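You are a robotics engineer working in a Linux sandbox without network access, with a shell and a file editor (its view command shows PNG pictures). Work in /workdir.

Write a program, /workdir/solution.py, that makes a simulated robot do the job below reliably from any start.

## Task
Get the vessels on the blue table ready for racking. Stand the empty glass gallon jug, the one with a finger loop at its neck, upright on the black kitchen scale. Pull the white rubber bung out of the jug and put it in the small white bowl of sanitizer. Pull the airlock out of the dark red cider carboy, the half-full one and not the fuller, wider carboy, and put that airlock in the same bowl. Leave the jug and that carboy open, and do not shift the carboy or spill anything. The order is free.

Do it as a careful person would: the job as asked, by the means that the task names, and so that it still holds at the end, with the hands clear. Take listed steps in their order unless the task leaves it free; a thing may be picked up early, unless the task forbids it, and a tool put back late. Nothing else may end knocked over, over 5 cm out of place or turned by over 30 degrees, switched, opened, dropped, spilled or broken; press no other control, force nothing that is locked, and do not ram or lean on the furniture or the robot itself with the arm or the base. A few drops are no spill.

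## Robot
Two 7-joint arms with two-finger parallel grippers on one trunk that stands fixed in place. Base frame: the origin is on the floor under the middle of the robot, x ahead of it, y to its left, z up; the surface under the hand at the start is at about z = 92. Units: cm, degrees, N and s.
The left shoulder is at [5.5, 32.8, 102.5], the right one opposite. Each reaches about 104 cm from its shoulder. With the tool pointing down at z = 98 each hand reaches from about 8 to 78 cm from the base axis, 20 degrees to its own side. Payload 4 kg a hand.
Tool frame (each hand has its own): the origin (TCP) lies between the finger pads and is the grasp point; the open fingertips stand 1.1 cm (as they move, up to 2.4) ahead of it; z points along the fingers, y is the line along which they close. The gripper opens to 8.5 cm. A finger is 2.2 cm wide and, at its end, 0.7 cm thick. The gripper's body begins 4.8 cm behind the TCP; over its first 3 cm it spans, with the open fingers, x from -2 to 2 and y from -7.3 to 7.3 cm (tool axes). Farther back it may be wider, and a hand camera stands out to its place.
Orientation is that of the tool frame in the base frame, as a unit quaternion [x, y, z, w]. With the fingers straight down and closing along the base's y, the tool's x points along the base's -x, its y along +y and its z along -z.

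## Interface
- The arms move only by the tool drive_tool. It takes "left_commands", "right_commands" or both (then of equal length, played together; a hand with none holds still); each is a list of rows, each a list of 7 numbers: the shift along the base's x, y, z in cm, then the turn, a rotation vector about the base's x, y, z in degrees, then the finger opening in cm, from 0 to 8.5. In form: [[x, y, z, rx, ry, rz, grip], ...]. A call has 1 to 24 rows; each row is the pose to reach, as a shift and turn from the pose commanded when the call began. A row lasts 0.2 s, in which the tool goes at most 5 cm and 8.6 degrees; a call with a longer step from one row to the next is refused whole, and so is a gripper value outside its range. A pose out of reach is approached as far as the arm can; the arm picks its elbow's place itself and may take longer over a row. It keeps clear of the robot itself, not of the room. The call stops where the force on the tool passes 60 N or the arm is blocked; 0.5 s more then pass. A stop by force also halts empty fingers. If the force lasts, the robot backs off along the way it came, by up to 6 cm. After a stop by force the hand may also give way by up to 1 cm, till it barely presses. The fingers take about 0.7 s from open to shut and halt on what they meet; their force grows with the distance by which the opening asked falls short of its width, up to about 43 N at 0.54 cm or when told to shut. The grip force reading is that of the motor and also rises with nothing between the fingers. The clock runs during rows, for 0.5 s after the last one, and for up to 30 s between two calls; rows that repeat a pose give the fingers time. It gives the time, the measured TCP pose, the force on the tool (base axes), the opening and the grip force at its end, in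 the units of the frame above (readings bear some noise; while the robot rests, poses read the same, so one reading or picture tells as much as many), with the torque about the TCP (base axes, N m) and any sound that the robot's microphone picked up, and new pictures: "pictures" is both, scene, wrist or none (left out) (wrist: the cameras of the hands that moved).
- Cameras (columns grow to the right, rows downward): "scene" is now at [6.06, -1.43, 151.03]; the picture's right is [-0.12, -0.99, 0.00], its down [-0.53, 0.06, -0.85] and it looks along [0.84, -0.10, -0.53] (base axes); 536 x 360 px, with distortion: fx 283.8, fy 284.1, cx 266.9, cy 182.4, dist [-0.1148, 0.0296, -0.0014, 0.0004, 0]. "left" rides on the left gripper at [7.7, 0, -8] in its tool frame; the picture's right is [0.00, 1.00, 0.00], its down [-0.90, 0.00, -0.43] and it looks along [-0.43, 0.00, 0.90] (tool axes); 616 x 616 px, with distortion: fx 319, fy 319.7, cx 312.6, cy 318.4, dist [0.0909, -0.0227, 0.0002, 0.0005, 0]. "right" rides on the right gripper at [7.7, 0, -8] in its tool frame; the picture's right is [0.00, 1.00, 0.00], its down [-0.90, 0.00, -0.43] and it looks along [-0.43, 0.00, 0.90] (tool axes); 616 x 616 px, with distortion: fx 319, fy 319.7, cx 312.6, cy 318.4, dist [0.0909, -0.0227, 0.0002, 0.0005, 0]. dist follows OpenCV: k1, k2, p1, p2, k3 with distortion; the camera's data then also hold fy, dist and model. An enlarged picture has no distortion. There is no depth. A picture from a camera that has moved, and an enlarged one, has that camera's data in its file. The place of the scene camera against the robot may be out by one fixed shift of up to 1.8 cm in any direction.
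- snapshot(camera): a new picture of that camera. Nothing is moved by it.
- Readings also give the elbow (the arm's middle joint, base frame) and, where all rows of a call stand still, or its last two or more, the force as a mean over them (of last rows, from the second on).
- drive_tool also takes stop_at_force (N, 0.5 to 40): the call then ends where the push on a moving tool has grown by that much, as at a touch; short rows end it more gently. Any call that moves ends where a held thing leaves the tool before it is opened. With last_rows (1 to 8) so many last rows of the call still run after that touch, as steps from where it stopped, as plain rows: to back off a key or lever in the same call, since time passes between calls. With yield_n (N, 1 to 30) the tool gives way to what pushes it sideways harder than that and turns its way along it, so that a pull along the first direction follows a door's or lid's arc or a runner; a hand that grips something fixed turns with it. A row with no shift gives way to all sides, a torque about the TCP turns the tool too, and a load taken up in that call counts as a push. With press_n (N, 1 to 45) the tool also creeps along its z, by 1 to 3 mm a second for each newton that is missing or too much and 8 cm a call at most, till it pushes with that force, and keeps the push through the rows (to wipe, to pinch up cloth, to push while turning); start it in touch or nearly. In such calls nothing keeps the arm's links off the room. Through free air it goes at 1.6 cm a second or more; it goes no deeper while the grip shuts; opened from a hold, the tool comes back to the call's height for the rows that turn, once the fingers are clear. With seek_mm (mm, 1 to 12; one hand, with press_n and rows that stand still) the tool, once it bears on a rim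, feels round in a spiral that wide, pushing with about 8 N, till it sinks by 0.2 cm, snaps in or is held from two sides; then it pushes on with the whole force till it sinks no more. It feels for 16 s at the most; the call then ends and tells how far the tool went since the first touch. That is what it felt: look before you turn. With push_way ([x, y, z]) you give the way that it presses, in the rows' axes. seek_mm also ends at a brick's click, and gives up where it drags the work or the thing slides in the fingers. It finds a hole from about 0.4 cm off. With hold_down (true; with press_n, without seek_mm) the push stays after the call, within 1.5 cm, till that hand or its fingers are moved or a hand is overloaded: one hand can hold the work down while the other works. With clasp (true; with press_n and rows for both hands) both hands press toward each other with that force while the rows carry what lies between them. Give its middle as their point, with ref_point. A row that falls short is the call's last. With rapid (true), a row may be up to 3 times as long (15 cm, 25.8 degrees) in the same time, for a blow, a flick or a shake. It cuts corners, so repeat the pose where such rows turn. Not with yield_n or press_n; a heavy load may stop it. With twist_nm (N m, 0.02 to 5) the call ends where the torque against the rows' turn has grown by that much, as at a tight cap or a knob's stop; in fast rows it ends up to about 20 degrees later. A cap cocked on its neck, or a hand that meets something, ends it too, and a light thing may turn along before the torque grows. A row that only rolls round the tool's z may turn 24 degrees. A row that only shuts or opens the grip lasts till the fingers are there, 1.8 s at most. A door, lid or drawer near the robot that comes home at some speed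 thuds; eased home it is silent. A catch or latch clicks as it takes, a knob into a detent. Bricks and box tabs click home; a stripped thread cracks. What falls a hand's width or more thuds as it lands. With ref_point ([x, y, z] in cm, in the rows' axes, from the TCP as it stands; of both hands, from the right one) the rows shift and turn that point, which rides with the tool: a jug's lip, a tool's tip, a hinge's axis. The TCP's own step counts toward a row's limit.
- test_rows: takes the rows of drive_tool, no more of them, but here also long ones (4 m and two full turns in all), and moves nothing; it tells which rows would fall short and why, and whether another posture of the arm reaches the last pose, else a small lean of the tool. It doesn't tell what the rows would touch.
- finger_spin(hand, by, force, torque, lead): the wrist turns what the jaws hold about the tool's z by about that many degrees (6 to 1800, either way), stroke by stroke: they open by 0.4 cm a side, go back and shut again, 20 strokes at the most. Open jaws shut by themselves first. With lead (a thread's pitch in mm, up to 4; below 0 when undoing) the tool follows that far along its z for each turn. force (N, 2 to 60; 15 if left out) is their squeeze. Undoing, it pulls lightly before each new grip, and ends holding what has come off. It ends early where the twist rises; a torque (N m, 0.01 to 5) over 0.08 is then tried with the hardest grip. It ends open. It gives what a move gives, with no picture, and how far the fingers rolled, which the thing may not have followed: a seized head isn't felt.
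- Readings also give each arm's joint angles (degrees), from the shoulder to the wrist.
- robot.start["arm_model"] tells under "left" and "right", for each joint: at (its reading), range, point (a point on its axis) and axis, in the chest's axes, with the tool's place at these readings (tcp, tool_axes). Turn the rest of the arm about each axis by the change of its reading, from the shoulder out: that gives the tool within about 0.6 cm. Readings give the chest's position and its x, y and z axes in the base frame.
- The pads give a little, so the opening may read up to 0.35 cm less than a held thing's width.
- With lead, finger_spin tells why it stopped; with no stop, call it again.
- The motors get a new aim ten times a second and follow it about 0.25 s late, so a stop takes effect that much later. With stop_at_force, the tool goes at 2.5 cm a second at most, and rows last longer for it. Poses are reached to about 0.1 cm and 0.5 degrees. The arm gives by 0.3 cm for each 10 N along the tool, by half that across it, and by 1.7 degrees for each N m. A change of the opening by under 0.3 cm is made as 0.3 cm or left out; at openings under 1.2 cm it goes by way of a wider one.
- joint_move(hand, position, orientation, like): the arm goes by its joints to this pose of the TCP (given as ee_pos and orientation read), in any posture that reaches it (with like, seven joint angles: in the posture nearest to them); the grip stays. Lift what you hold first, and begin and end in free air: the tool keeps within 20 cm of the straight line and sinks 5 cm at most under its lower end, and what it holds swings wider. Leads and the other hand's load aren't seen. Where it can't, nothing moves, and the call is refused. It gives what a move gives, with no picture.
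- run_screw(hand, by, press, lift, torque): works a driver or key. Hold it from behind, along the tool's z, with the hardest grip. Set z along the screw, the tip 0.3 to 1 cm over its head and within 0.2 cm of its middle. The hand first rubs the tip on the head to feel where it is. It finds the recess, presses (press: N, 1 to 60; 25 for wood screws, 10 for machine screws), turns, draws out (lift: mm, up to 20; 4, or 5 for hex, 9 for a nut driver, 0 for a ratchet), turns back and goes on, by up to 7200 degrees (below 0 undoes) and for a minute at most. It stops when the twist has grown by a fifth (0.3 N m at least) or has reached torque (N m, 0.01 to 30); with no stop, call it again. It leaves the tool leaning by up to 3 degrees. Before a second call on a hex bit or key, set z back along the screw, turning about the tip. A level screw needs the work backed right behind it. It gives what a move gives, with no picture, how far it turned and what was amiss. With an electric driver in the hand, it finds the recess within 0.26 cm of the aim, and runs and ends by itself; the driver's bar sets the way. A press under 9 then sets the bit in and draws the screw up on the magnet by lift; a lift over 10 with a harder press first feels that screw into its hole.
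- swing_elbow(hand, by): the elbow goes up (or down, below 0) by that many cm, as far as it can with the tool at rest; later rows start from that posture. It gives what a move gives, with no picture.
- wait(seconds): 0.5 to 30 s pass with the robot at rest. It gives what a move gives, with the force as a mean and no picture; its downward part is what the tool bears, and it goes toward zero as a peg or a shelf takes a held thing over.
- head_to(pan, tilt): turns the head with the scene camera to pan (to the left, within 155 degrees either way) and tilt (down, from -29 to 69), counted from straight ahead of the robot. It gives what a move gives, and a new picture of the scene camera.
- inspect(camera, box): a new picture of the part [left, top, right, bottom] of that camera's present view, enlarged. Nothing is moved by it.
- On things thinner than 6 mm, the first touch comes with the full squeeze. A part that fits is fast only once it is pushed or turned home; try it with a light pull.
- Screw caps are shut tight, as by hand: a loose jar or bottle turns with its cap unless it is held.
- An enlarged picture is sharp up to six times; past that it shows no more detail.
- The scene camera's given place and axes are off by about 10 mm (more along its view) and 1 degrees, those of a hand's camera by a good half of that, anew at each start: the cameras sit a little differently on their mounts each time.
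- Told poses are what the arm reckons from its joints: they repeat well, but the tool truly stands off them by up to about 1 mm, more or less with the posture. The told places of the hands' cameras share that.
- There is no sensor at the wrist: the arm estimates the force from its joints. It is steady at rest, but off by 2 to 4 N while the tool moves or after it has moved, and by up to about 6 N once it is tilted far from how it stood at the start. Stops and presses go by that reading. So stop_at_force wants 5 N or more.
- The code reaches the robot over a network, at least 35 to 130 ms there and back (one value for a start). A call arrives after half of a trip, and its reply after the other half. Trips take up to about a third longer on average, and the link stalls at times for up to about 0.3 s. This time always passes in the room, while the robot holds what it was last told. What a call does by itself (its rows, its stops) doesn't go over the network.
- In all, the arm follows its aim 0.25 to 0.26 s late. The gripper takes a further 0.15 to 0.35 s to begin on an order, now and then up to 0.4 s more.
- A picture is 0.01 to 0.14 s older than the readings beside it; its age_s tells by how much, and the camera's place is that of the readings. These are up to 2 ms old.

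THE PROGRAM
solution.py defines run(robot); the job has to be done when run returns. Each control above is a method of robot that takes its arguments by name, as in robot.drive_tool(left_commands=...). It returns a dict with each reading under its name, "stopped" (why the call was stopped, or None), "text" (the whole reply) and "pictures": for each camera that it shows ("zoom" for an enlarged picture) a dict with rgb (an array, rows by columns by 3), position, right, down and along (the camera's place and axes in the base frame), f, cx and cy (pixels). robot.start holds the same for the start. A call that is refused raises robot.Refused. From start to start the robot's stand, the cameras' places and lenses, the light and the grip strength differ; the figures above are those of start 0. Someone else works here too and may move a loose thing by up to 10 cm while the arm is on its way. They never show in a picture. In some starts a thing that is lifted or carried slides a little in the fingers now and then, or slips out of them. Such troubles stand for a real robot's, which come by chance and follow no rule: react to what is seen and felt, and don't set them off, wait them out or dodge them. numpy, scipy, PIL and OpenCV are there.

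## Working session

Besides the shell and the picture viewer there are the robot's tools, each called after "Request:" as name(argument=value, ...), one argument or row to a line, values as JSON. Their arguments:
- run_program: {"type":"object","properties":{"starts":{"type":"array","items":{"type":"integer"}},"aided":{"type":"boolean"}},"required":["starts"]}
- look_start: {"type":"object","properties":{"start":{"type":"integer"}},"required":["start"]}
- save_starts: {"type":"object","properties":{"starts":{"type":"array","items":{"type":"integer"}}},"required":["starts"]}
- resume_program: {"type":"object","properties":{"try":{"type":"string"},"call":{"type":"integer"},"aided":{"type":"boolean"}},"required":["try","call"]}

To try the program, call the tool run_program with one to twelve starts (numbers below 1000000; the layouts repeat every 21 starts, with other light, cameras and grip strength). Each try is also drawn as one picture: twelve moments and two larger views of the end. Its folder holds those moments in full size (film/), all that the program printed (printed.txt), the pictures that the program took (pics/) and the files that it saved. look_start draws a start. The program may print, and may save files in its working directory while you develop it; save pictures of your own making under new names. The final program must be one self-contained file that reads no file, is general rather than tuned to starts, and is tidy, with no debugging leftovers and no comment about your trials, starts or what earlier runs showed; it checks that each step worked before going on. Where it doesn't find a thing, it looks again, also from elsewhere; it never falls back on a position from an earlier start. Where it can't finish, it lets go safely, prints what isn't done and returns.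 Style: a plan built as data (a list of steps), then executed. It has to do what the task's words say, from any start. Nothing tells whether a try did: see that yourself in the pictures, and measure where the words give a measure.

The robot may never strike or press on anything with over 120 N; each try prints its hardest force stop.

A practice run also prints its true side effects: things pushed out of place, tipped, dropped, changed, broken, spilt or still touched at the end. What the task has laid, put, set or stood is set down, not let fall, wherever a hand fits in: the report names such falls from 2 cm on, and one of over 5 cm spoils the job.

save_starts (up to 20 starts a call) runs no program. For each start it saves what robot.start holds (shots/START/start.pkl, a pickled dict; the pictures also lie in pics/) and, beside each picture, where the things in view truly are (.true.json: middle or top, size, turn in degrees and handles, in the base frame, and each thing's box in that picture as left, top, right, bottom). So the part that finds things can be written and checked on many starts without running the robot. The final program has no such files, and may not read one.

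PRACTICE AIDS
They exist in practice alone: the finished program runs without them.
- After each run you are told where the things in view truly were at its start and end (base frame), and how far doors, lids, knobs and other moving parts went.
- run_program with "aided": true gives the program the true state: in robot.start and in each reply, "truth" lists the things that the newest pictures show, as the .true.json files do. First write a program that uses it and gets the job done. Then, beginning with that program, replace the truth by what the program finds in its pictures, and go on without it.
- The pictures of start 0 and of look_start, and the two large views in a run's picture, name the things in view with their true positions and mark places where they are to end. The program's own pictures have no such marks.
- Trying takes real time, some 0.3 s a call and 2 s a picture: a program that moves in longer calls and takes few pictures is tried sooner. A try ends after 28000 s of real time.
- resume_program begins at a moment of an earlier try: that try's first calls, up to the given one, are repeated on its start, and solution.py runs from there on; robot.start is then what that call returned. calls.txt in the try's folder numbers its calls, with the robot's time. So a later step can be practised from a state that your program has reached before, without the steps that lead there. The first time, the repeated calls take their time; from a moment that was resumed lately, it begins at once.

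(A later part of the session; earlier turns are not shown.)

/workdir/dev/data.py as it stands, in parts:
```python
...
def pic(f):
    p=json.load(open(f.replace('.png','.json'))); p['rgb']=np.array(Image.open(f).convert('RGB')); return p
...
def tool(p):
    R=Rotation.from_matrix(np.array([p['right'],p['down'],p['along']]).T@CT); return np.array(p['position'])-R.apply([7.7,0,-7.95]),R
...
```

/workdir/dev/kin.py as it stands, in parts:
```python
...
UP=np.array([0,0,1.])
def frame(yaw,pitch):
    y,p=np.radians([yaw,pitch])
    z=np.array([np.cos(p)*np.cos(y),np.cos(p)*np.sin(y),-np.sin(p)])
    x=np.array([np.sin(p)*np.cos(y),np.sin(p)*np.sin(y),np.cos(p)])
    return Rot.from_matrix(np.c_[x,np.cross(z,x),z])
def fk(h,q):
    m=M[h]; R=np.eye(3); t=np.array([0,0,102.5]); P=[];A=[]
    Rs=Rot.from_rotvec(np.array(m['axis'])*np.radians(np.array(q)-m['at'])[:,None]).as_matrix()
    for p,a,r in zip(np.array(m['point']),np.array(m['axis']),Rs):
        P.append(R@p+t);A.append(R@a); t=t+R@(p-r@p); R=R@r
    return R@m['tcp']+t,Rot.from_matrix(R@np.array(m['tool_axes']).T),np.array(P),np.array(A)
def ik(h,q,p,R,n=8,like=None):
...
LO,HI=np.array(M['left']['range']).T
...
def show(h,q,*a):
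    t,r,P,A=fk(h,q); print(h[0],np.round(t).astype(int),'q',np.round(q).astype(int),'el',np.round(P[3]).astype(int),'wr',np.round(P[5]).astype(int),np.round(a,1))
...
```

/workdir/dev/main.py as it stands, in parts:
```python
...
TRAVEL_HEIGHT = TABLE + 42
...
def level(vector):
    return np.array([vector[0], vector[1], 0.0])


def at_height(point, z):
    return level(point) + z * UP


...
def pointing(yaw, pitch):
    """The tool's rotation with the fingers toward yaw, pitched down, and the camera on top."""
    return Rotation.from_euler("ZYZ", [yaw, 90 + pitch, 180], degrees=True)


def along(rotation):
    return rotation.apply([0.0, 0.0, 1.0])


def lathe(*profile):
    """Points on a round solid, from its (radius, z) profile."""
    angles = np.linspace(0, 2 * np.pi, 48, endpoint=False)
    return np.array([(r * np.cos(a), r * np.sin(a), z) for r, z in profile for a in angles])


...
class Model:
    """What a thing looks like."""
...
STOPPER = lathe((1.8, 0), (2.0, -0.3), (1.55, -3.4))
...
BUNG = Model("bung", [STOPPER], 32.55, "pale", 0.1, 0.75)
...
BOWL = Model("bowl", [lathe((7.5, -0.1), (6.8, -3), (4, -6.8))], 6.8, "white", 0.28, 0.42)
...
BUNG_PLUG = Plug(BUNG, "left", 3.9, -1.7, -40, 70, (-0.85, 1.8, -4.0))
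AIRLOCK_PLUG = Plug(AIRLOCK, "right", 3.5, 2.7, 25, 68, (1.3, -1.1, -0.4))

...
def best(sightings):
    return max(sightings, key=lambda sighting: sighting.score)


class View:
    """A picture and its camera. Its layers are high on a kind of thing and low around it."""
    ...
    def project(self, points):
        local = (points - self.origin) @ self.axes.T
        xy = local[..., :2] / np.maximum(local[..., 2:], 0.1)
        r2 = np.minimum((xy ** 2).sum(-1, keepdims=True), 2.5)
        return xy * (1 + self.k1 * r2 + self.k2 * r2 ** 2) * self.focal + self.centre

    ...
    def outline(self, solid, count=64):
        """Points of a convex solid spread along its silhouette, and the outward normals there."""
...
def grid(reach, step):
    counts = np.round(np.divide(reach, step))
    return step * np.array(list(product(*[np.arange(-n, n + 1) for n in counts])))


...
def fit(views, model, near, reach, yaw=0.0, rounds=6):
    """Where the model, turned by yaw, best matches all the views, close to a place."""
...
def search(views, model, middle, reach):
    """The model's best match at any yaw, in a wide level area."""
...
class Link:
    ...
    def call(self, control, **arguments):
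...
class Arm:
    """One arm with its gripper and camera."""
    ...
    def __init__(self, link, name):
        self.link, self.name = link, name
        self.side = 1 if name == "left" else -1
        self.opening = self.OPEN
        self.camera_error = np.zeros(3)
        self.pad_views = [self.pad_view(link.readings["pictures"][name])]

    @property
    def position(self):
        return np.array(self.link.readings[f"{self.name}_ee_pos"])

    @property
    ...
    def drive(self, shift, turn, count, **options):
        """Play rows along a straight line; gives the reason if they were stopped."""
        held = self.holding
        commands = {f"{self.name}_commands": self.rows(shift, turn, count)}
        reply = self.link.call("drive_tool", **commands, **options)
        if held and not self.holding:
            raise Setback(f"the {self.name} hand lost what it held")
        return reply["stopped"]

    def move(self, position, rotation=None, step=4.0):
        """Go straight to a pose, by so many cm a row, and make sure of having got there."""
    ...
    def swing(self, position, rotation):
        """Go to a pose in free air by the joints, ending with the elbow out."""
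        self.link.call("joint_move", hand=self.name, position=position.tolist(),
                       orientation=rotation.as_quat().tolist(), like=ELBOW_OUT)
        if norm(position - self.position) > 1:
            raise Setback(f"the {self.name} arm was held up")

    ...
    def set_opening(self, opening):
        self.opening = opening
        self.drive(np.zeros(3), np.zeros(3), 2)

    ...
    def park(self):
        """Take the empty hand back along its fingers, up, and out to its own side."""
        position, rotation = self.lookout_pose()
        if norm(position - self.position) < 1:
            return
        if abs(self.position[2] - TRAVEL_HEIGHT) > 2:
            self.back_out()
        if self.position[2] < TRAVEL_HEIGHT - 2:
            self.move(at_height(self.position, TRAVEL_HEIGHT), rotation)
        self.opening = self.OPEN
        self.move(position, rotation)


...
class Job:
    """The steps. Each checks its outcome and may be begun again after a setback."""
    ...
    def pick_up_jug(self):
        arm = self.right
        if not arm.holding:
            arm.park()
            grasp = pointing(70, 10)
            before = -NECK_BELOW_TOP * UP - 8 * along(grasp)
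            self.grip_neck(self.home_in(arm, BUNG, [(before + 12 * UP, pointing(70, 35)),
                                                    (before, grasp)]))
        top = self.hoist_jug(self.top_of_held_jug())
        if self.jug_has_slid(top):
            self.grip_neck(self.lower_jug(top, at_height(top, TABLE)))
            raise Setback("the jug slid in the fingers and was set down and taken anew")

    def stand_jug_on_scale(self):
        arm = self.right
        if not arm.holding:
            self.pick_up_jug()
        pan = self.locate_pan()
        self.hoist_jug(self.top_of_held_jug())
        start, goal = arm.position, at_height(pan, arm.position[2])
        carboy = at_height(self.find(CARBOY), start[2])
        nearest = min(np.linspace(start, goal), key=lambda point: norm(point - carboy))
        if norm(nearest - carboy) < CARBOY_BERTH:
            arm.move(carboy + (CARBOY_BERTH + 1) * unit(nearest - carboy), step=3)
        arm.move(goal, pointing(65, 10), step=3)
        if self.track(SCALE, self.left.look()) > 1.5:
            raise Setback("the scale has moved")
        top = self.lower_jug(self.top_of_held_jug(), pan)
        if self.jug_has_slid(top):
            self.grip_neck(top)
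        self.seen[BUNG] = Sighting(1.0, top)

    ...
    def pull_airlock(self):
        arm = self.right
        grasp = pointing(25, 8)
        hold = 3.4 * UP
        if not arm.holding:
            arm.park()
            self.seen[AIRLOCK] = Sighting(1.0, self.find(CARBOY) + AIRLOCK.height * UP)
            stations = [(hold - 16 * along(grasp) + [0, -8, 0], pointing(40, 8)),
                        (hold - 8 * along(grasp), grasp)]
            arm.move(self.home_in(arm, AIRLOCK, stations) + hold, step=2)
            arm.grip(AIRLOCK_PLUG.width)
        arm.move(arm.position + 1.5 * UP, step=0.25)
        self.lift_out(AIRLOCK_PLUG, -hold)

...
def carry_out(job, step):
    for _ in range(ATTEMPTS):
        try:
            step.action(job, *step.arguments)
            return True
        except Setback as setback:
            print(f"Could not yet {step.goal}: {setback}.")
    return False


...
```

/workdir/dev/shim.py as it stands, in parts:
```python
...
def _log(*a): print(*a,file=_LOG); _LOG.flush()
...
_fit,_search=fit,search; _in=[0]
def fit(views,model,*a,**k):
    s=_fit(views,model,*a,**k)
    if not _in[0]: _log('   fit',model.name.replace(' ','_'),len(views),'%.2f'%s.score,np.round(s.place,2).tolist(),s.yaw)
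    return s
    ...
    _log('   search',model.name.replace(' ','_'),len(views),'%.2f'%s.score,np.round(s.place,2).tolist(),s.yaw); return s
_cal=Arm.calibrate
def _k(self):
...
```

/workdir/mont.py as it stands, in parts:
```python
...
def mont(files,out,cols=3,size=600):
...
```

View /workdir/pics/m.png

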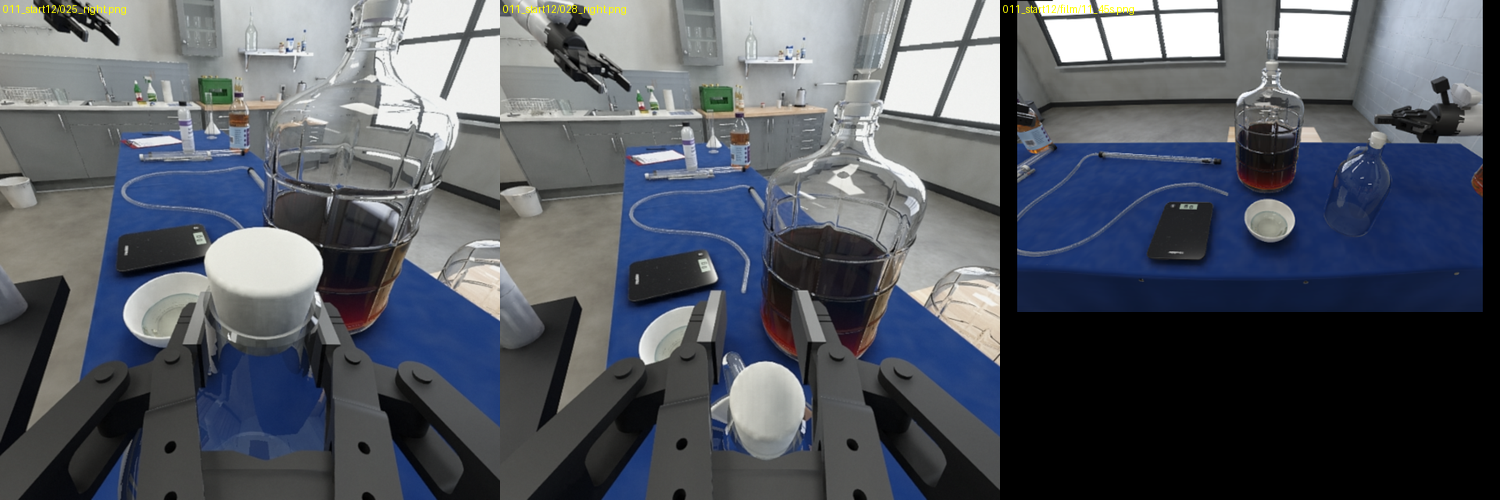

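```bash
cd /workdir/dev && cat > k4.py <<'EOF'
from kin import *
import sys
print(LO,HI)
def line2(h,q,p,R):
    p=np.array(p,float)
    t,r,_,_=fk(h,q); rv=(R*r.inv()).as_rotvec(); n=int(max(2,np.linalg.norm(p-t)/3,np.linalg.norm(rv)/.1)); Q=[]
    for a in np.arange(1,n+1)/n:
        q,e=ik(h,q,t+a*(p-t),Rot.from_rotvec(a*rv)*r,2); Q.append(q)
    return Q
def seq(h,q,W,v=False):
    Q=[]
    for p,R in W:
        Q+=line2(h,q,p,R); q=Q[-1]
        if v: show(h,q)
    Q=np.array(Q); return q,min((Q-LO).min(),(HI-Q).min()),np.abs(Q[:,5]).min(),np.abs(Q[:,3]).min()
Z=lambda R:R.apply([0,0,1])
q0=np.array([-106,24,-83,66,-26,88,65.])
def jugseq(j,pan,y1,y2,p=10):
    G=frame(y1,p); S=frame(y2,p); n=np.r_[j,120]; s=np.r_[pan,122]
    return [(n-8*Z(G)+12*UP,frame(y1,35)),(n-8*Z(G),G),(n,G),(n+11*UP,G),(s+9*UP,S),(s,S),(s-10*Z(S),S),(np.r_[(s-10*Z(S))[:2],131],S),([45,-48,134],frame(40,35))]
if __name__=='__main__':
  for y1,y2 in((70,65),(80,80),(90,90),(80,95),(90,105),(70,40)):
    for j in((48,-32),(53,-32),(53,-27)):
        q,*m=seq('right',q0,jugseq(j,np.add(j,(-5.8,54)),y1,y2)); print(y1,y2,j,np.round(q),np.round(m))
  seq('right',q0,jugseq((53,-27),(47.2,27),90,90),1)
EOF
python3 k4.py
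```

```text
[-175. -126. -175.    2. -175. -117. -175.] [175. 126. 175. 145. 175. 117. 175.]
70 65 (48, -32) [-18.  11.  54.  69. -67. 113.  88.] [ 4.  5. 55.]
70 65 (53, -32) [-105.   32.  -98.   66.  -11.   84.   54.] [15.  0. 46.]
70 65 (53, -27) [-104.   34. -100.   66.   -8.   83.   52.] [22.  1. 54.]
80 80 (48, -32) [-105.   31.  -96.   66.  -13.   84.   55.] [ 6.  2. 42.]
80 80 (53, -32) [-105.   32.  -97.   66.  -13.   84.   55.] [ 1.  3. 28.]
80 80 (53, -27) [-105.   32.  -98.   66.  -11.   84.   54.] [10.  2. 39.]
90 90 (48, -32) [-106.   31.  -95.   66.  -15.   85.   57.] [-8. 13. 23.]
90 90 (53, -32) [-106.   31.  -95.   66.  -15.   84.   57.] [-15.  20.   5.]
90 90 (53, -27) [-105.   31.  -95.   66.  -14.   84.   56.] [-8. 19. 14.]
80 95 (48, -32) [-106.   28.  -91.   66.  -19.   85.   59.] [ 6. 23. 42.]
80 95 (53, -32) [-106.   28.  -91.   66.  -19.   85.   59.] [ 1. 29. 28.]
80 95 (53, -27) [-106.   29.  -91.   66.  -18.   85.   59.] [10. 27. 39.]
90 105 (48, -32) [-106.   27.  -88.   66.  -21.   86.   61.] [-8. 38. 23.]
90 105 (53, -32) [-106.   28.  -90.   66.  -20.   86.   60.] [-15.  45.   5.]
90 105 (53, -27) [-106.   28.  -90.   66.  -20.   86.   60.] [-8. 44. 14.]
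70 40 (48, -32) [-101.   40. -110.   66. -176.  -83.  223.] [-108.    2.   55.]
70 40 (53, -32) [  87.  -53.   46.   68. -150.  -88.  203.] [-28.   0.  46.]
70 40 (53, -27) [  84.  -50.   51.   68. -156.  -86.  207.] [-32.   0.  54.]
r [ 53 -35 133] q [-37  47 -72  14  -9 125  66] el [ 30 -52 132] wr [ 53 -60 151] []
r [ 53 -35 121] q [-63  61 -81  64 -20  90  85] el [ 22 -66 124] wr [ 53 -65 127] []
r [ 53 -27 120] q [-61  59 -81  76 -22  78  88] el [ 22 -65 125] wr [ 53 -57 125] []
r [ 53 -27 131] q [-57  52 -84  62 -26  86  76] el [ 23 -61 129] wr [ 53 -57 136] []
r [ 47  27 131] q [  5  41 -66  67 -29  30  67] el [ 33 -32 135] wr [ 47  -3 136] []
r [ 47  27 122] q [  1  50 -72  79 -30  19  79] el [ 38 -33 130] wr [ 47  -3 127] []
r [ 47  17 124] q [-16  47 -80  88 -31  24  81] el [ 35 -42 132] wr [ 47 -13 129] []
r [ 47  17 131] q [-14  39 -77  78 -32  33  72] el [ 31 -40 135] wr [ 47 -13 136] []
r [ 45 -48 134] q [-105   31  -95   66  -14   84   56] el [ -1 -53 139] wr [ 26 -64 152] []
```

```bash
cd /workdir/dev && cat > k5.py <<'EOF'
from k4 import *
def lockseq(c,b,y0,y,p,yb=25):
    G=frame(y,p); n=np.r_[c,140.3]; B=frame(yb,p+60); u=np.r_[np.subtract(b,c),0]; u=u/np.linalg.norm(u); hb=Z(frame(yb,0))
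    return [(n-20*Z(frame(y0,p)),frame(y0,p)),(n-8*Z(G),G),(n,G),(n+7*UP,G),(n+7*UP+10*u,G),(np.r_[b,114.8]-7*hb,B),(np.r_[b,98.7],B),(np.r_[b,112],B),([45,-48,134],frame(40,35))]
q1=np.array([-106,28,-91,66,-19,85,59.])
if __name__=='__main__':
  for y0,y,p in((45,25,8),(45,35,8),(50,35,12),(55,40,8),(45,25,16)):
    print(y0,y,p,end=': ')
    for j in((48,-32),(53,-32),(53,-27)):
        q,*m=seq('right',q1,lockseq(np.add(j,(23.7,26.1)),np.add(j,(-4,27)),y0,y,p)); print(np.round(q[[0,2]]),np.round(m),end=' ')
    print()
  for j in((38,-32),(43,-42),(53,-42),(60,-39),(63,-32),(63,-27),(60,-20),(53,-17),(41,-22)):
    print(j,end=': ')
    for y in(70,60,50,40):
        G=frame(y,10); n=np.r_[j,120]
        q,*m=seq('right',q0,[(n-8*Z(G)+11*UP,frame(y,25)),(n-8*Z(G),G),(n,G),(n+11*UP,G)]); print(y,np.round(m),end=' ')
    print()
  for pan in((32,22),(36,14),(42,12),(54,15),(57,22),(57,27),(54,34),(47,37),(36,30)):
    b=np.degrees(np.arctan2(pan[1]+32.8,pan[0]-5.5)); print(pan,round(b),end=': ')
    for y in(95,b+40,b+45):
        q,*m=seq('right',q0,jugseq((50,-30),pan,65,y)); print(round(y),np.round(m),end=' ')
    print()
EOF
python3 k5.py
```

```text
[-175. -126. -175.    2. -175. -117. -175.] [175. 126. 175. 145. 175. 117. 175.]
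45 25 8: [-22.  47.] [ 5.  8. 60.] [-25.  43.] [ 6. 11. 50.] [-10.  65.] [ 0. 11. 45.] 
45 35 8: [-54.   5.] [12. 15. 57.] [-47.  14.] [11. 18. 46.] [-28.  39.] [ 7. 16. 42.] 
50 35 12: [-57.   1.] [12. 22. 51.] [-53.   7.] [11. 25. 38.] [-39.  24.] [ 9. 24. 33.] 
55 40 8: [-58.   1.] [12. 19. 55.] [-59.  -0.] [12. 22. 42.] [-39.  24.] [ 9. 20. 39.] 
45 25 16: [-55.   4.] [12. 28. 46.] [-51.   9.] [11. 30. 33.] [-43.  19.] [10. 31. 25.] 
(38, -32): 70 [19. 68. 68.] 60 [23. 62. 71.] 50 [20. 56. 72.] 40 [11. 49. 74.] 
(43, -42): 70 [ 9. 78. 53.] 60 [18. 68. 65.] 50 [26. 60. 71.] 40 [29. 52. 76.] 
(53, -42): 70 [ 8. 76. 35.] 60 [22. 64. 53.] 50 [31. 52. 66.] 40 [35. 40. 72.] 
(60, -39): 70 [ 8. 73. 23.] 60 [26. 59. 47.] 50 [33. 45. 62.] 40 [36. 31. 69.] 
(63, -32): 70 [19. 63. 34.] 60 [31. 49. 54.] 50 [33. 34. 67.] 40 [34. 19. 69.] 
(63, -27): 70 [28. 56. 44.] 60 [32. 41. 61.] 50 [33. 27. 68.] 40 [33.  9. 70.] 
(60, -20): 70 [31. 45. 60.] 60 [32. 31. 68.] 50 [33. 15. 70.] 40 [21.  3. 70.] 
(53, -17): 70 [30. 39. 68.] 60 [31. 28. 69.] 50 [22. 26. 71.] 40 [14. 10. 72.] 
(41, -22): 70 [27. 53. 70.] 60 [19. 50. 71.] 50 [12. 41. 72.] 40 [ 6. 24. 73.] 
(32, 22) 64: 95 [23.  9. 61.] 104 [23. 25. 61.] 109 [23. 33. 61.] 
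(36, 14) 57: 95 [23. 23. 61.] 97 [23. 26. 61.] 102 [23. 33. 61.] 
(42, 12) 51: 95 [23. 31. 61.] 91 [23. 24. 61.] 96 [23. 32. 61.] 
(54, 15) 45: 95 [23. 43. 60.] 85 [23. 26. 61.] 90 [23. 34. 61.] 
(57, 22) 47: 95 [23. 45. 44.] 87 [23. 31. 56.] 92 [23. 39. 49.] 
(57, 27) 49: 95 [23. 43. 35.] 89 [23. 34. 45.] 94 [23. 42. 36.] 
(54, 34) 54: 95 [23. 37. 29.] 94 [23. 37. 31.] 99 [14. 41. 16.] 
(47, 37) 59: 95 [23. 30. 44.] 99 [23. 35. 37.] 104 [23. 40. 25.] 
(36, 30) 64: 95 [23. 12. 61.] 104 [23. 28. 61.] 109 [23. 36. 61.] 
```

```bash
cd /workdir && cat > dev/ed.py <<'EOF'
def ed(*pairs,f='/workdir/dev/main.py'):
    s=open(f).read()
    for a,b in zip(pairs[::2],pairs[1::2]):
        assert s.count(a)==1,(s.count(a),a)
        s=s.replace(a,b)
    open(f,'w').write(s)
EOF
cd dev && python3 - <<'EOF'
from ed import ed
ed('''        held = self.holding
        commands''','''        held, width = self.holding, self.width
        commands''',
'''        if held and not self.holding:
''','''        if held and self.holding and abs(self.width - width) > 0.25:
            self.set_opening(0)
        if held and not self.holding:
''',
'''        self.opening = self.OPEN
        self.move(position, rotation)
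''','''        self.opening = self.OPEN
        try:
            self.move(position, rotation)
        except Setback:
            if norm(position - self.position) > 15:
                raise
            self.swing(position, rotation)
''',
'self.move(at_height(self.position, TRAVEL_HEIGHT), rotation)','self.move(at_height(self.position, TRAVEL_HEIGHT - 2))',
'grasp = pointing(70, 10)','grasp = pointing(68, 10)',
'(before + 12 * UP, pointing(70, 35))','(before + 11 * UP, pointing(68, 27))',
'pointing(65, 10)','pointing(95, 10)',
'grasp = pointing(25, 8)','grasp = pointing(28, 14)',
'(hold - 16 * along(grasp) + [0, -8, 0], pointing(40, 8))','(hold - 20 * along(pointing(48, 8)), pointing(45, 14))',
'25, 68, (1.3','25, 74, (1.3',
'''            print(f"Could not yet {step.goal}: {setback}.")
''','''            print(f"Could not yet {step.goal}: {setback}.")
            job.link.call("wait", seconds=1.5)
''')
ed('''    s=_fit(views,model,*a,**k)
''','''    s=_fit(views,model,*a,**k); _L.append(s)
''','_in=[0]\n','_in=[0]; _L=[]\n','_cal=Arm.calibrate','''_mh=Job.measure_held
def _m(self,arm,model,e):
    _in[0]=1; _L.clear()
    try: return _mh(self,arm,model,e)
    finally:
        _in[0]=0; s=best(_L); _log('   held',arm.name,model.name,'%.2f'%s.score,np.round(s.place-e,2).tolist())
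Job.measure_held=_m
_cal=Arm.calibrate''',f='shim.py')
EOF
cd .. && cat dev/main.py dev/shim.py > solution.py
```

```text
(no output)
```

Request:
run_program(
  starts=[12,21,26,27,28,29],
)

```text
start 12: the program ran to its end; ended at 151 s after 92 calls; force stops 0; side effects: none; picture: runs/012_start12/film.png
truly, at the start (base frame, cm): gallon jug with bung middle [53.0, -32.0, 107.2], turned 90.0 degrees; kitchen scale pan top [47.2, 22.0, 93.8], turned 90.0 degrees; red cider carboy middle [76.7, -5.9, 113.4], turned 94.0 degrees; airlock middle [76.7, -5.9, 139.6], turned 94.0 degrees; weighing bowl middle [49.0, -5.0, 95.4], turned 90.0 degrees; rubber bung middle [53.0, -32.0, 122.9], turned 90.0 degrees; kitchen scale middle [49.0, 22.0, 92.9], turned 90.0 degrees; kitchen scale tare button middle [57.6, 27.5, 93.9], slid to -0.0 (shut 0.0, open 0.2); clear hose middle [56.6, 59.1, 92.6]
truly, at the end (base frame, cm): gallon jug with bung middle [47.4, 21.3, 109.0], turned 121.0 degrees; kitchen scale pan top [47.2, 22.0, 93.8], turned 90.0 degrees; red cider carboy middle [76.7, -5.9, 113.4], turned 94.0 degrees; airlock middle [50.7, -5.4, 97.8], turned 103.0 degrees; weighing bowl middle [49.1, -4.5, 95.4], turned 89.0 degrees; clear hose middle [56.6, 59.1, 92.6]
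truly, parts that move: kitchen scale tare button slides from 0 (shut) to 2 (open) mm: -0 at the start, -0 to -0 on the way, -0 at the end
Done: the jug stands on the scale; the bung and the airlock are in the bowl.

start 21: the program ran to its end; ended at 142 s after 89 calls; force stops 0; side effects: none; picture: runs/012_start21/film.png
truly, at the start (base frame, cm): gallon jug with bung middle [48.0, -32.0, 107.2], turned 90.0 degrees; kitchen scale pan top [42.2, 22.0, 93.8], turned 90.0 degrees; red cider carboy middle [71.7, -5.9, 113.4], turned 94.0 degrees; airlock middle [71.7, -5.9, 139.6], turned 94.0 degrees; weighing bowl middle [44.0, -5.0, 95.4], turned 90.0 degrees; rubber bung middle [48.0, -32.0, 122.9], turned 90.0 degrees; kitchen scale middle [44.0, 22.0, 92.9], turned 90.0 degrees; kitchen scale tare button middle [52.6, 27.5, 93.9], slid to -0.0 (shut 0.0, open 0.2); clear hose middle [51.6, 59.1, 92.6]
truly, at the end (base frame, cm): gallon jug with bung middle [42.2, 21.6, 109.0], turned 119.0 degrees; kitchen scale pan top [42.2, 22.0, 93.8], turned 90.0 degrees; red cider carboy middle [71.7, -5.9, 113.4], turned 94.0 degrees; airlock middle [45.7, -5.9, 97.9], turned 103.0 degrees; weighing bowl middle [44.0, -5.0, 95.4], turned 90.0 degrees; clear hose middle [51.6, 59.1, 92.6]
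truly, parts that move: kitchen scale tare button slides from 0 (shut) to 2 (open) mm: -0 at the start, -0 to -0 on the way, -0 at the end
Done: the jug stands on the scale; the bung and the airlock are in the bowl.

start 26: the program ran to its end; ended at 166 s after 109 calls; force stops 0; side effects: none; picture: runs/012_start26/film.png
truly, at the start (base frame, cm): gallon jug with bung middle [53.0, -27.0, 107.2], turned 90.0 degrees; kitchen scale pan top [47.2, 27.0, 93.8], turned 90.0 degrees; red cider carboy middle [76.7, -0.9, 113.4], turned 94.0 degrees; airlock middle [76.7, -0.9, 139.6], turned 94.0 degrees; weighing bowl middle [49.0, 0.0, 95.4], turned 90.0 degrees; rubber bung middle [53.0, -27.0, 122.9], turned 90.0 degrees; kitchen scale middle [49.0, 27.0, 92.9], turned 90.0 degrees; kitchen scale tare button middle [57.6, 32.5, 93.9], slid to -0.0 (shut 0.0, open 0.2); hose end middle [66.7, 17.7, 92.6], turned 155.0 degrees; clear hose middle [56.6, 64.1, 92.6]
truly, at the end (base frame, cm): gallon jug with bung middle [47.5, 26.4, 109.0], turned 118.0 degrees; kitchen scale pan top [47.2, 27.0, 93.8], turned 90.0 degrees; red cider carboy middle [76.7, -0.9, 113.4], turned 94.0 degrees; airlock middle [50.6, -0.9, 97.9], turned 103.0 degrees; weighing bowl middle [49.0, 0.0, 95.4], turned 90.0 degrees; rubber bung middle [48.4, 1.8, 94.7], turned 127.0 degrees; kitchen scale tare button middle [57.6, 32.5, 93.9], slid to -0.0 (shut 0.0, open 0.2)
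truly, parts that move: kitchen scale tare button slides from 0 (shut) to 2 (open) mm: -0 at the start, -0 to -0 on the way, -0 at the end
Could not yet stand the jug on the scale: the left hand does not reach [ 49.  50. 132.].
Could not yet stand the jug on the scale: the left hand does not reach [ 49.  50. 132.].
Could not yet stand the jug on the scale: the left hand does not reach [ 49.  50. 132.].
Could not yet put the airlock in the bowl: the right hand does not reach [ 49.  -2. 132.].
Could not yet put the airlock in the bowl: lost.
Could not yet put the airlock in the bowl: lost.
Could not yet put the airlock in the bowl: lost.
Not done: put the airlock in the bowl

start 27: the program ran to its end; ended at 151 s after 92 calls; force stops 0; side effects: none; picture: runs/012_start27/film.png
truly, at the start (base frame, cm): gallon jug with bung middle [48.0, -32.0, 107.2], turned 90.0 degrees; kitchen scale pan top [42.2, 22.0, 93.8], turned 90.0 degrees; red cider carboy middle [71.7, -5.9, 113.4], turned 94.0 degrees; airlock middle [71.7, -5.9, 139.6], turned 94.0 degrees; weighing bowl middle [44.0, -5.0, 95.4], turned 90.0 degrees; rubber bung middle [48.0, -32.0, 122.9], turned 90.0 degrees; kitchen scale middle [44.0, 22.0, 92.9], turned 90.0 degrees; kitchen scale tare button middle [52.6, 27.5, 93.9], slid to -0.0 (shut 0.0, open 0.2); clear hose middle [51.6, 59.1, 92.6]; hose end middle [61.7, 12.7, 92.6], turned 155.0 degrees
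truly, at the end (base frame, cm): gallon jug with bung middle [42.5, 21.7, 109.0], turned 121.0 degrees; kitchen scale pan top [42.2, 22.0, 93.8], turned 90.0 degrees; red cider carboy middle [71.7, -5.9, 113.4], turned 94.0 degrees; airlock middle [45.5, -6.0, 97.9], turned 110.0 degrees; weighing bowl middle [44.0, -5.0, 95.4], turned 90.0 degrees; clear hose middle [51.6, 59.1, 92.6]
truly, parts that move: kitchen scale tare button slides from 0 (shut) to 2 (open) mm: -0 at the start, -0 to -0 on the way, -0 at the end
Done: the jug stands on the scale; the bung and the airlock are in the bowl.

start 28: the program ran to its end; ended at 146 s after 88 calls; force stops 0; side effects: none; picture: runs/012_start28/film.png
truly, at the start (base frame, cm): gallon jug with bung middle [53.0, -32.0, 107.2], turned 90.0 degrees; kitchen scale pan top [47.2, 22.0, 93.8], turned 90.0 degrees; red cider carboy middle [76.7, -5.9, 113.4], turned 94.0 degrees; airlock middle [76.7, -5.9, 139.6], turned 94.0 degrees; weighing bowl middle [49.0, -5.0, 95.4], turned 90.0 degrees; rubber bung middle [53.0, -32.0, 122.9], turned 90.0 degrees; kitchen scale middle [49.0, 22.0, 92.9], turned 90.0 degrees; kitchen scale tare button middle [57.6, 27.5, 93.9], slid to -0.0 (shut 0.0, open 0.2); clear hose middle [56.6, 59.1, 92.6]; hose end middle [66.7, 12.7, 92.6], turned 155.0 degrees
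truly, at the end (base frame, cm): gallon jug with bung middle [47.4, 21.7, 109.0], turned 119.0 degrees; kitchen scale pan top [47.2, 22.0, 93.8], turned 90.0 degrees; red cider carboy middle [76.7, -5.9, 113.4], turned 94.0 degrees; airlock middle [50.5, -5.9, 97.9], turned 102.0 degrees; weighing bowl middle [49.0, -5.0, 95.4], turned 90.0 degrees; clear hose middle [56.6, 59.1, 92.6]
truly, parts that move: kitchen scale tare button slides from 0 (shut) to 2 (open) mm: -0 at the start, -0 to -0 on the way, -0 at the end
Done: the jug stands on the scale; the bung and the airlock are in the bowl.

start 29: the program ran to its end; ended at 72 s after 45 calls; force stops 0; side effects: jug bung is still touched; picture: runs/012_start29/film.png
truly, at the start (base frame, cm): gallon jug with bung middle [53.0, -27.0, 107.2], turned 90.0 degrees; kitchen scale pan top [47.2, 27.0, 93.8], turned 90.0 degrees; red cider carboy middle [76.7, -0.9, 113.4], turned 94.0 degrees; airlock middle [76.7, -0.9, 139.6], turned 94.0 degrees; weighing bowl middle [49.0, 0.0, 95.4], turned 90.0 degrees; rubber bung middle [53.0, -27.0, 122.9], turned 90.0 degrees; kitchen scale middle [49.0, 27.0, 92.9], turned 90.0 degrees; kitchen scale tare button middle [57.6, 32.5, 93.9], slid to -0.0 (shut 0.0, open 0.2); hose end middle [66.7, 17.7, 92.6], turned 155.0 degrees; clear hose middle [56.6, 64.1, 92.6]
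truly, at the end (base frame, cm): gallon jug with bung middle [53.0, -27.1, 117.7], turned 93.0 degrees; kitchen scale pan top [47.2, 27.0, 93.8], turned 90.0 degrees; red cider carboy middle [76.7, -0.9, 113.4], turned 94.0 degrees; airlock middle [76.7, -0.9, 139.6], turned 94.0 degrees; weighing bowl middle [49.0, 0.0, 95.4], turned 90.0 degrees; rubber bung middle [53.1, -27.1, 133.3], turned 93.0 degrees; clear hose middle [56.6, 64.1, 92.6]; kitchen scale tare button middle [57.6, 32.5, 93.9], slid to -0.0 (shut 0.0, open 0.2); kitchen scale middle [49.0, 27.0, 92.9], turned 90.0 degrees
truly, parts that move: kitchen scale tare button slides from 0 (shut) to 2 (open) mm: -0 at the start, -0 to -0 on the way, -0 at the end
Could not yet stand the jug on the scale: the left hand does not reach [ 51.  51. 132.].
Could not yet stand the jug on the scale: the left hand does not reach [ 51.  51. 132.].
Could not yet stand the jug on the scale: the left hand does not reach [ 51.  51. 132.].
Could not yet stand the jug on the scale: the left hand does not reach [ 51.  51. 132.].
Not done: stand the jug on the scale; pull the bung out of the jug; let go of the jug; put the bung in the bowl; pull the airlock out of the carboy; put the airlock in the bowl
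```

```bash
cd /workdir && sed -n '/== pick/,/== let/p' runs/012_start12/log.txt | grep -v snaps | sed -E 's/ q\[[^]]*\]//g' | cut -c1-150 | tail -n +10; sed -n '/== stand/,$p' runs/012_start29/log.txt | head -3;  sed -n '/== let go/,$p' runs/012_start26/log.txt | grep -v snaps | sed -E 's/ F\[[^]]*\]//g; s/drive +//'| cut -c1-150 | head -54
```

```text
#20 t=41.4 drive    r[52.94,-31.82,119.97] F[0.0,1.8,2.0] w8.52
#21 t=43.9 drive    r[52.98,-31.9,120.04] F[2.4,0.4,4.1] w4.32
#22 t=44.8 drive    r[52.98,-31.9,120.04] F[1.7,-0.3,4.6] w4.32
   held right bung 0.85 [0.05, 0.07, -0.06]
#24 t=47.2 drive    r[52.99,-31.82,130.86] F[-0.6,1.3,-11.4] w4.32
   held right bung 0.87 [0.02, -0.15, -0.09]
== stand the jug on the scale
#26 t=49.8 drive    l[49.21,43.12,131.82] F[-0.1,-0.3,-0.4] w8.52
   search scale 1 0.93 [49.12, 21.34, 93.8] 0
   fit scale 1 0.93 [49.12, 21.34, 93.8] 0
   fit scale's_display 1 1.00 [57.72, 21.46, 93.8] 0
   fit scale's_display 1 0.59 [39.27, 20.84, 93.8] 180
   held right bung 0.87 [-0.0, -0.05, -0.06]
#30 t=55.3 drive    r[47.28,21.43,130.96] F[-0.3,1.4,-13.5] w4.28
   search scale 1 0.84 [49.08, 21.34, 93.8] 0
   held right bung 0.84 [0.01, 0.07, -1.0]
#33 t=57.0 drive    r[47.35,21.26,126.23] F[0.3,1.7,-12.7] w4.24
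#34 t=60.4 drive  es on the row's line, as far along as the tool got  r[47.22,21.4,123.23] F[0.0,1.7,-8.2] w4.24
   held right bung 0.75 [0.06, 0.04, -1.57]
#36 t=61.9 drive    r[47.23,21.41,123.22] F[0.4,4.0,-0.7] w4.24
#37 t=65.1 drive    r[47.31,21.49,123.08] F[0.4,0.7,0.5] w8.48
#38 t=65.8 drive    r[47.31,21.24,121.44] F[0.4,1.6,-0.4] w8.48
#39 t=67.6 drive    r[47.31,21.23,121.87] F[-0.4,1.8,3.7] w4.28
#40 t=68.7 drive    r[47.29,21.22,121.87] F[0.5,3.5,4.1] w4.28
== pull the bung out of the jug
#41 t=71.0 drive    l[44.84,24.48,132.99] F[2.2,0.3,-0.5] w8.52
   search bung 1 0.96 [47.51, 21.34, 126.35] 0
   fit bung 1 0.96 [47.51, 21.34, 126.35] 0
#43 t=72.7 drive    l[47.25,21.76,126.83] F[0.8,-1.8,-1.7] w6.04
#44 t=74.8 drive    l[47.2,21.63,126.95] F[-1.2,-2.7,-1.3] w3.93
#45 t=75.8 drive    l[47.22,21.64,126.95] F[-1.3,-3.0,-1.3] w3.93
#46 t=76.7 drive    l[47.22,21.65,126.95] F[-1.0,-1.9,-9.7] w3.93 r[47.3,21.22,121.86] F[0.4,2.3,4.2] w4.28
#47 t=77.7 drive    l[47.29,21.64,127.03] F[-0.8,-0.6,-21.5] w3.93 r[47.41,21.22,121.96] F[1.6,2.8,6.0] w4.28
#48 t=78.7 drive    l[47.29,21.64,127.21] F[0.4,-0.4,-27.3] w3.93 r[47.4,21.21,122.13] F[0.5,2.8,10.5] w4.28
#49 t=80.4 drive   ['heard: pop'] l[47.16,21.67,128.47] F[3.5,-2.9,-0.9] w3.93 r[47.34,21.23,121.86] F[2.1,0.4,13.3] w4.28
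#50 t=82.4 drive    l[47.17,21.64,134.99] F[1.7,-1.1,0.1] w3.93
   held left bung 0.69 [-0.09, 0.04, -1.41]
== let go of the jug
== stand the jug on the scale
#26 t=50.6 drive    l[49.74,50.13,132.09] F[-2.3,-0.2,-1.5] w8.51 q[-62,46,-81,25,1,118,65]
#27 t=51.4 drive    l[49.77,50.12,132.0] F[-1.1,-0.3,-2.0] w8.51 q[-62,46,-86,25,4,118,64]
== let go of the jug
#63 t=93.7 r[47.47,26.61,121.92] w4.32 q[2,50,-69,75,-34,28,84]
#64 t=96.9 r[47.4,26.68,121.89] w8.52 q[2,50,-68,74,-34,28,84]
#65 t=98.7 r[48.3,16.86,123.18] w8.52 q[-13,48,-74,82,-35,34,86]
#66 t=99.8 r[48.35,16.92,131.93] w8.52 q[-10,40,-71,70,-33,44,74]
#67 t=104.0 r[44.98,-48.11,134.03] w8.52 q[-106,27,-88,66,-22,86,61]
== put the bung in the bowl
#68 t=105.2 l[48.02,16.6,135.16] w3.92 q[-31,18,-71,45,10,99,19]
#69 t=107.0 l[43.74,5.2,114.74] w3.92 q[-14,15,-65,83,16,71,-10]
   search bowl 1 0.94 [49.12, -0.18, 98.8] 0
#71 t=108.4 l[48.66,1.48,105.75] w3.92 q[-2,26,-57,87,29,60,-19]
   search bowl 1 0.81 [49.01, -0.09, 98.8] 0
   fit bowl 2 0.89 [49.12, -0.12, 99.15] 0
#73 t=109.8 l[48.54,1.55,100.94] w3.92 q[-1,28,-56,93,32,53,-23]
#74 t=113.2 es on the row's line, as far along as the tool got  l[48.57,1.59,97.12] w3.92 q[1,30,-52,97,35,47,-26]
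#75 t=114.6 l[48.57,1.59,97.12] w5.0 q[1,30,-52,97,35,47,-26]
#76 t=116.4 l[48.58,1.56,109.12] w5.0 q[-2,25,-59,82,27,66,-17]
#78 t=118.1 l[46.04,3.8,118.49] w5.0 q[-6,19,-61,71,21,80,-12]
#79 t=119.5 l[46.01,3.74,132.01] w5.0 q[15,25,-56,32,31,110,-8]
#80 t=123.4 l[45.0,47.9,134.02] w8.48 q[-66,9,-10,67,-55,103,82]
== pull the airlock out of the carboy
#81 t=126.0 r[62.65,-14.35,143.13] w8.52 q[-56,18,-75,70,-31,42,48]
   search airlock 1 0.78 [76.89, -0.81, 136.9] 0
#83 t=128.0 r[70.06,-4.43,142.17] w8.52 q[0,15,-30,65,8,26,0]
   search airlock 1 0.65 [76.74, -0.9, 136.9] 0
   fit airlock 2 0.73 [76.67, -0.96, 137.01] 0
#85 t=129.8 r[76.63,-0.93,140.41] w8.52 q[9,26,-25,53,14,27,-3]
#86 t=132.1 ['heard: pop'] r[76.62,-0.95,140.39] w3.52 q[9,26,-25,53,14,27,-3]
#87 t=133.1 r[76.62,-0.95,140.39] w3.52 q[9,26,-25,53,14,27,-3]
#88 t=134.9 r[76.6,-1.04,141.97] w3.52 q[10,26,-25,49,14,31,-2]
#89 t=137.1 r[76.65,-1.0,148.45] w3.52 q[15,31,-24,27,15,46,0]
   held right airlock 0.53 [0.18, 0.11, -0.16]
== put the airlock in the bowl
#91 t=138.7 r[66.64,-0.66,148.37] w3.52 q[14,15,-23,53,15,38,-8]
#92 t=141.6 r[42.66,-3.05,114.79] w3.52 q[23,12,-25,78,11,76,-23]
   search bowl 1 0.66 [49.21, -0.05, 98.8] 0
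#94 t=143.2 r[51.18,-0.83,105.83] w3.52 q[21,25,-25,77,17,66,-23]
   search bowl 1 0.61 [49.24, -0.03, 98.8] 0
   fit bowl 2 0.64 [49.21, -0.03, 98.9] 0
#96 t=144.6 r[51.08,-0.87,101.65] w3.52 q[22,26,-24,83,18,59,-24]
#97 t=147.6 es on the row's line, as far along as the tool got  r[51.18,-0.88,98.69] w3.52 q[22,27,-24,87,19,53,-26]
#98 t=148.9 r[51.04,-0.97,98.68] w4.64 q[22,27,-23,87,19,54,-26]
#99 t=150.7 r[51.03,-0.88,110.61] w4.64 q[22,24,-24,70,16,74,-21]
#101 t=152.6 r[48.53,-2.02,120.32] w4.64 q[24,21,-24,56,14,90,-19]
#102 t=154.7 r[48.53,-2.1,130.48] w4.64 q[37,31,-7,16,10,118,-12]
#103 t=155.7 r[48.5,-2.07,130.69] w4.64 q[39,31,3,15,2,118,-10]
#104 t=156.5 r[48.37,-2.14,130.89] w4.64 q[39,31,3,15,2,118,-10]
#105 t=157.3 r[48.38,-2.15,130.98] w4.64 q[39,29,3,18,2,116,-10]
#106 t=159.3 wait   
#107 t=161.4 wait   
#108 t=163.5 wait   
#109 t=165.6 wait   
```

```bash
cd /workdir && sed -n '/== put the bung/,$p' runs/012_start12/log.txt | grep -v snaps | sed -E 's/ q\[[^]]*\]//g; s/drive +//'| cut -c1-130 | grep -A3 'fit bowl' ; cd dev && cat > d2.py <<'EOF'
import json,glob,re,sys,numpy as np
from PIL import Image
from data import pic,tool
from main import *
sys.path.insert(0,'/workdir'); from mont import mont
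class R2:
    def __init__(s,d):
        s.d=d; s.cal={}; s.P={}; step=None
        files=[f for f in sorted(glob.glob(d+'/pics/*.png')) if '/000_' not in f]; i=0
        for l in open(d+'/log.txt'):
            if l.startswith('=='): step=l[3:].strip()
            m=re.match(r'\s+cal (\w+) (.*)',l)
            if m: s.cal[m[1]]=eval(m[2])
            if re.match(r'#\d+ t=\S+ (snaps|head_)',l): s.P.setdefault(step,[]).append(files[i]); i+=1
    def v(s,step,i):
        f=[v for k,v in s.P.items() if k.startswith(step)][0][i]; p=pic(f); h=f.split('_')[-1][:-4]
        v=View(p,tool(p)[1].apply(s.cal[h]) if h!='scene' else 0); v.rgb=p['rgb']; v.f=f; return v
def draw(v,clouds,z=.7):
    uv=np.vstack([v.project(v.outline(c)[0]) for c in clouds])
    c=(uv.max(0)+uv.min(0))/2; h=np.ptp(uv,axis=0).max()*z; k=200/h
    im=cv2.warpAffine(v.rgb,np.array([[k,0,200-k*c[0]],[0,k,200-k*c[1]]]),(400,400),flags=cv2.INTER_CUBIC)
    for u in ((uv-c)*k+200)[::2]: cv2.circle(im,tuple(np.round(u).astype(int).tolist()),1,(255,0,0),-1)
    return Image.fromarray(im)
EOF
cat > u2.py <<'EOF'
from d2 import *
from dataclasses import replace
ims=[]
for d in sorted(glob.glob('/workdir/runs/012*'))[:5]:
    r=R2(d); e=r.v('put the bung',0); b=r.v('put the bung',-1); a=r.v('put the air',-1)
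    rim=search([b],BOWL,np.array([47,-3,98.8]),(8,8)).place; o=[]
    for plug,T,vs in((BUNG_PLUG,Rotation.identity(),(b,e)),(AIRLOCK_PLUG,pointing(25,74)*pointing(28,14).inv(),(a,b))):
        m=replace(plug.model,parts=[T.apply(p-plug.middle*UP) for p in ([STOPPER]+plug.model.parts[1:])])
        for v in vs:
            s=fit([v],m,rim+plug.spot,(1.5,1.5,1)); o.append(s.score)
            if v is vs[0]: ims.append(draw(v,[p+s.place for p in m.parts]+[BOWL.parts[0]+rim],.55))
    print(np.round(o,2))
mont(ims[::2]+ims[1::2],'/workdir/pics/m.png',5,300)
EOF
python3 u2.py
```

```text
   fit bowl 2 0.86 [49.22, -5.04, 98.62] 0
#62 t=99.9 l[48.64,-3.33,100.87] F[0.0,-0.6,-1.4] w3.8
#63 t=103.8 es on the row's line, as far along as the tool got  l[48.59,-3.41,96.19] F[-0.9,-2.5,0.4] w3.8
#64 t=105.2 l[48.63,-3.35,96.22] F[-0.5,-1.3,0.8] w5.01
--
   fit bowl 2 0.66 [49.13, -4.46, 98.84] 0
#85 t=136.3 r[51.11,-5.26,101.69] F[-0.1,-0.2,0.4] w3.52
#86 t=139.2 es on the row's line, as far along as the tool got  r[51.18,-5.22,98.56] F[0.0,-1.0,0.9] w3.52
#87 t=140.6 r[51.18,-5.22,98.55] F[0.2,-1.1,0.0] w4.64
[ 0.95  0.12  0.55  0.27]
[ 0.95  0.12  0.54  0.29]
[ 0.96  0.13  0.53  0.16]
[ 0.96  0.13  0.53  0.28]
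[ 0.94  0.12  0.54  0.27]
```

View /workdir/pics/m.png

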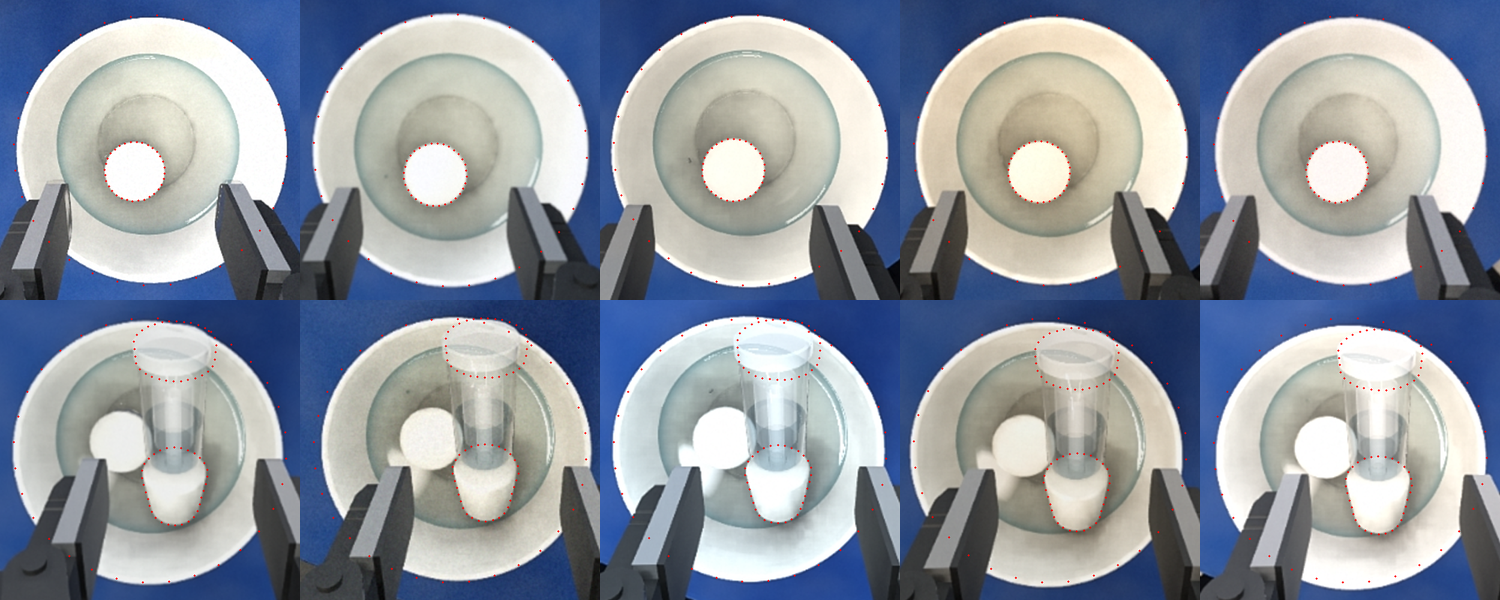

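```bash
cd /workdir/dev && cat > u3.py <<'EOF'
from d2 import *
from dataclasses import replace
BALL=lathe(*[(1.9*np.cos(a),1.9*np.sin(a)) for a in np.linspace(-1.3,1.3,7)])
ims=[]
JUG=lathe((7.2,0.1),(7.8,1),(7.8,16.5),(7.3,19.5),(6,22.2),(3.2,25.6))
for d in sorted(glob.glob('/workdir/runs/012*'))[:5]+sorted(glob.glob('/workdir/runs/011*'))[:1]:
    r=R2(d); e=r.v('put the bung',0); b=r.v('put the bung',-1); a=r.v('put the air',-1); o=[]
    m=Model('b',[BALL],0,'pale',.25,0)
    for v in (e,b,a):
        rim=search([v],BOWL,np.array([47,-3,98.8]),(8,8)).place
        F=[fit([v],m,rim-3*UP+t,(1,1,0)) for t in grid((3,3,0),3)]
        F=[f for f in F if norm(level(f.place-rim))<5.2]
        f1=best(F); f2=best([f for f in F if norm(f.place-f1.place)>2.8]); o+=[f1.score,f2.score,norm(level(f2.place-rim))]
    J=[]
    for i in(2,3):
        v=r.v('pick',i); top=search([v],BUNG,np.array([51,-30,124.55]),(8,8)).place
        p=v.layers['pale']; v.layers['x']=-p
        s=fit([v],Model('j',[JUG],0,'x',.1,0),at_height(top,92),(.8,.8,0)); J+=[s.score,norm(level(s.place-top)),fit([v],Model('j',[JUG],0,'x',.1,0),at_height(top,92)+[14,-10,0],(.8,.8,0)).score]
        if len(ims)<4: ims.append(draw(v,[JUG+at_height(top,92)],.6))
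    print(np.round(o,2),np.round(J,2))
mont(ims,'/workdir/pics/m.png',4,380)
EOF
python3 u3.py
```

```text
[ 0.17  0.09  4.88  0.97  0.17  3.69  0.95  0.71  3.43] [ 0.17  0.74  0.10  0.16  0.79  0.10]
[ 0.16  0.09  4.90  0.98  0.18  3.67  0.91  0.73  3.34] [ 0.22  0.65  0.06  0.16  0.82  0.09]
[ 0.17  0.06  4.89  0.98  0.14  3.63  0.81  0.71  3.67] [ 0.21  0.65  0.07  0.15  0.58  0.07]
[ 0.19  0.09  4.99  0.99  0.17  3.56  0.86  0.70  3.64] [ 0.22  0.62  0.08  0.13  1.47  0.09]Traceback (most recent call last):
  File "/workdir/dev/u3.py", line 13, in <module>
    f1=best(F); f2=best([f for f in F if norm(f.place-f1.place)>2.8]); o+=[f1.score,f2.score,norm(level(f2.place-rim))]
                   ~~~~^^^^^^^^^^^^^^^^^^^^^^^^^^^^^^^^^^^^^^^^^^^^^^
  File "/workdir/dev/main.py", line 134, in best
    return max(sightings, key=lambda sighting: sighting.score)
ValueError: max() iterable argument is empty
```

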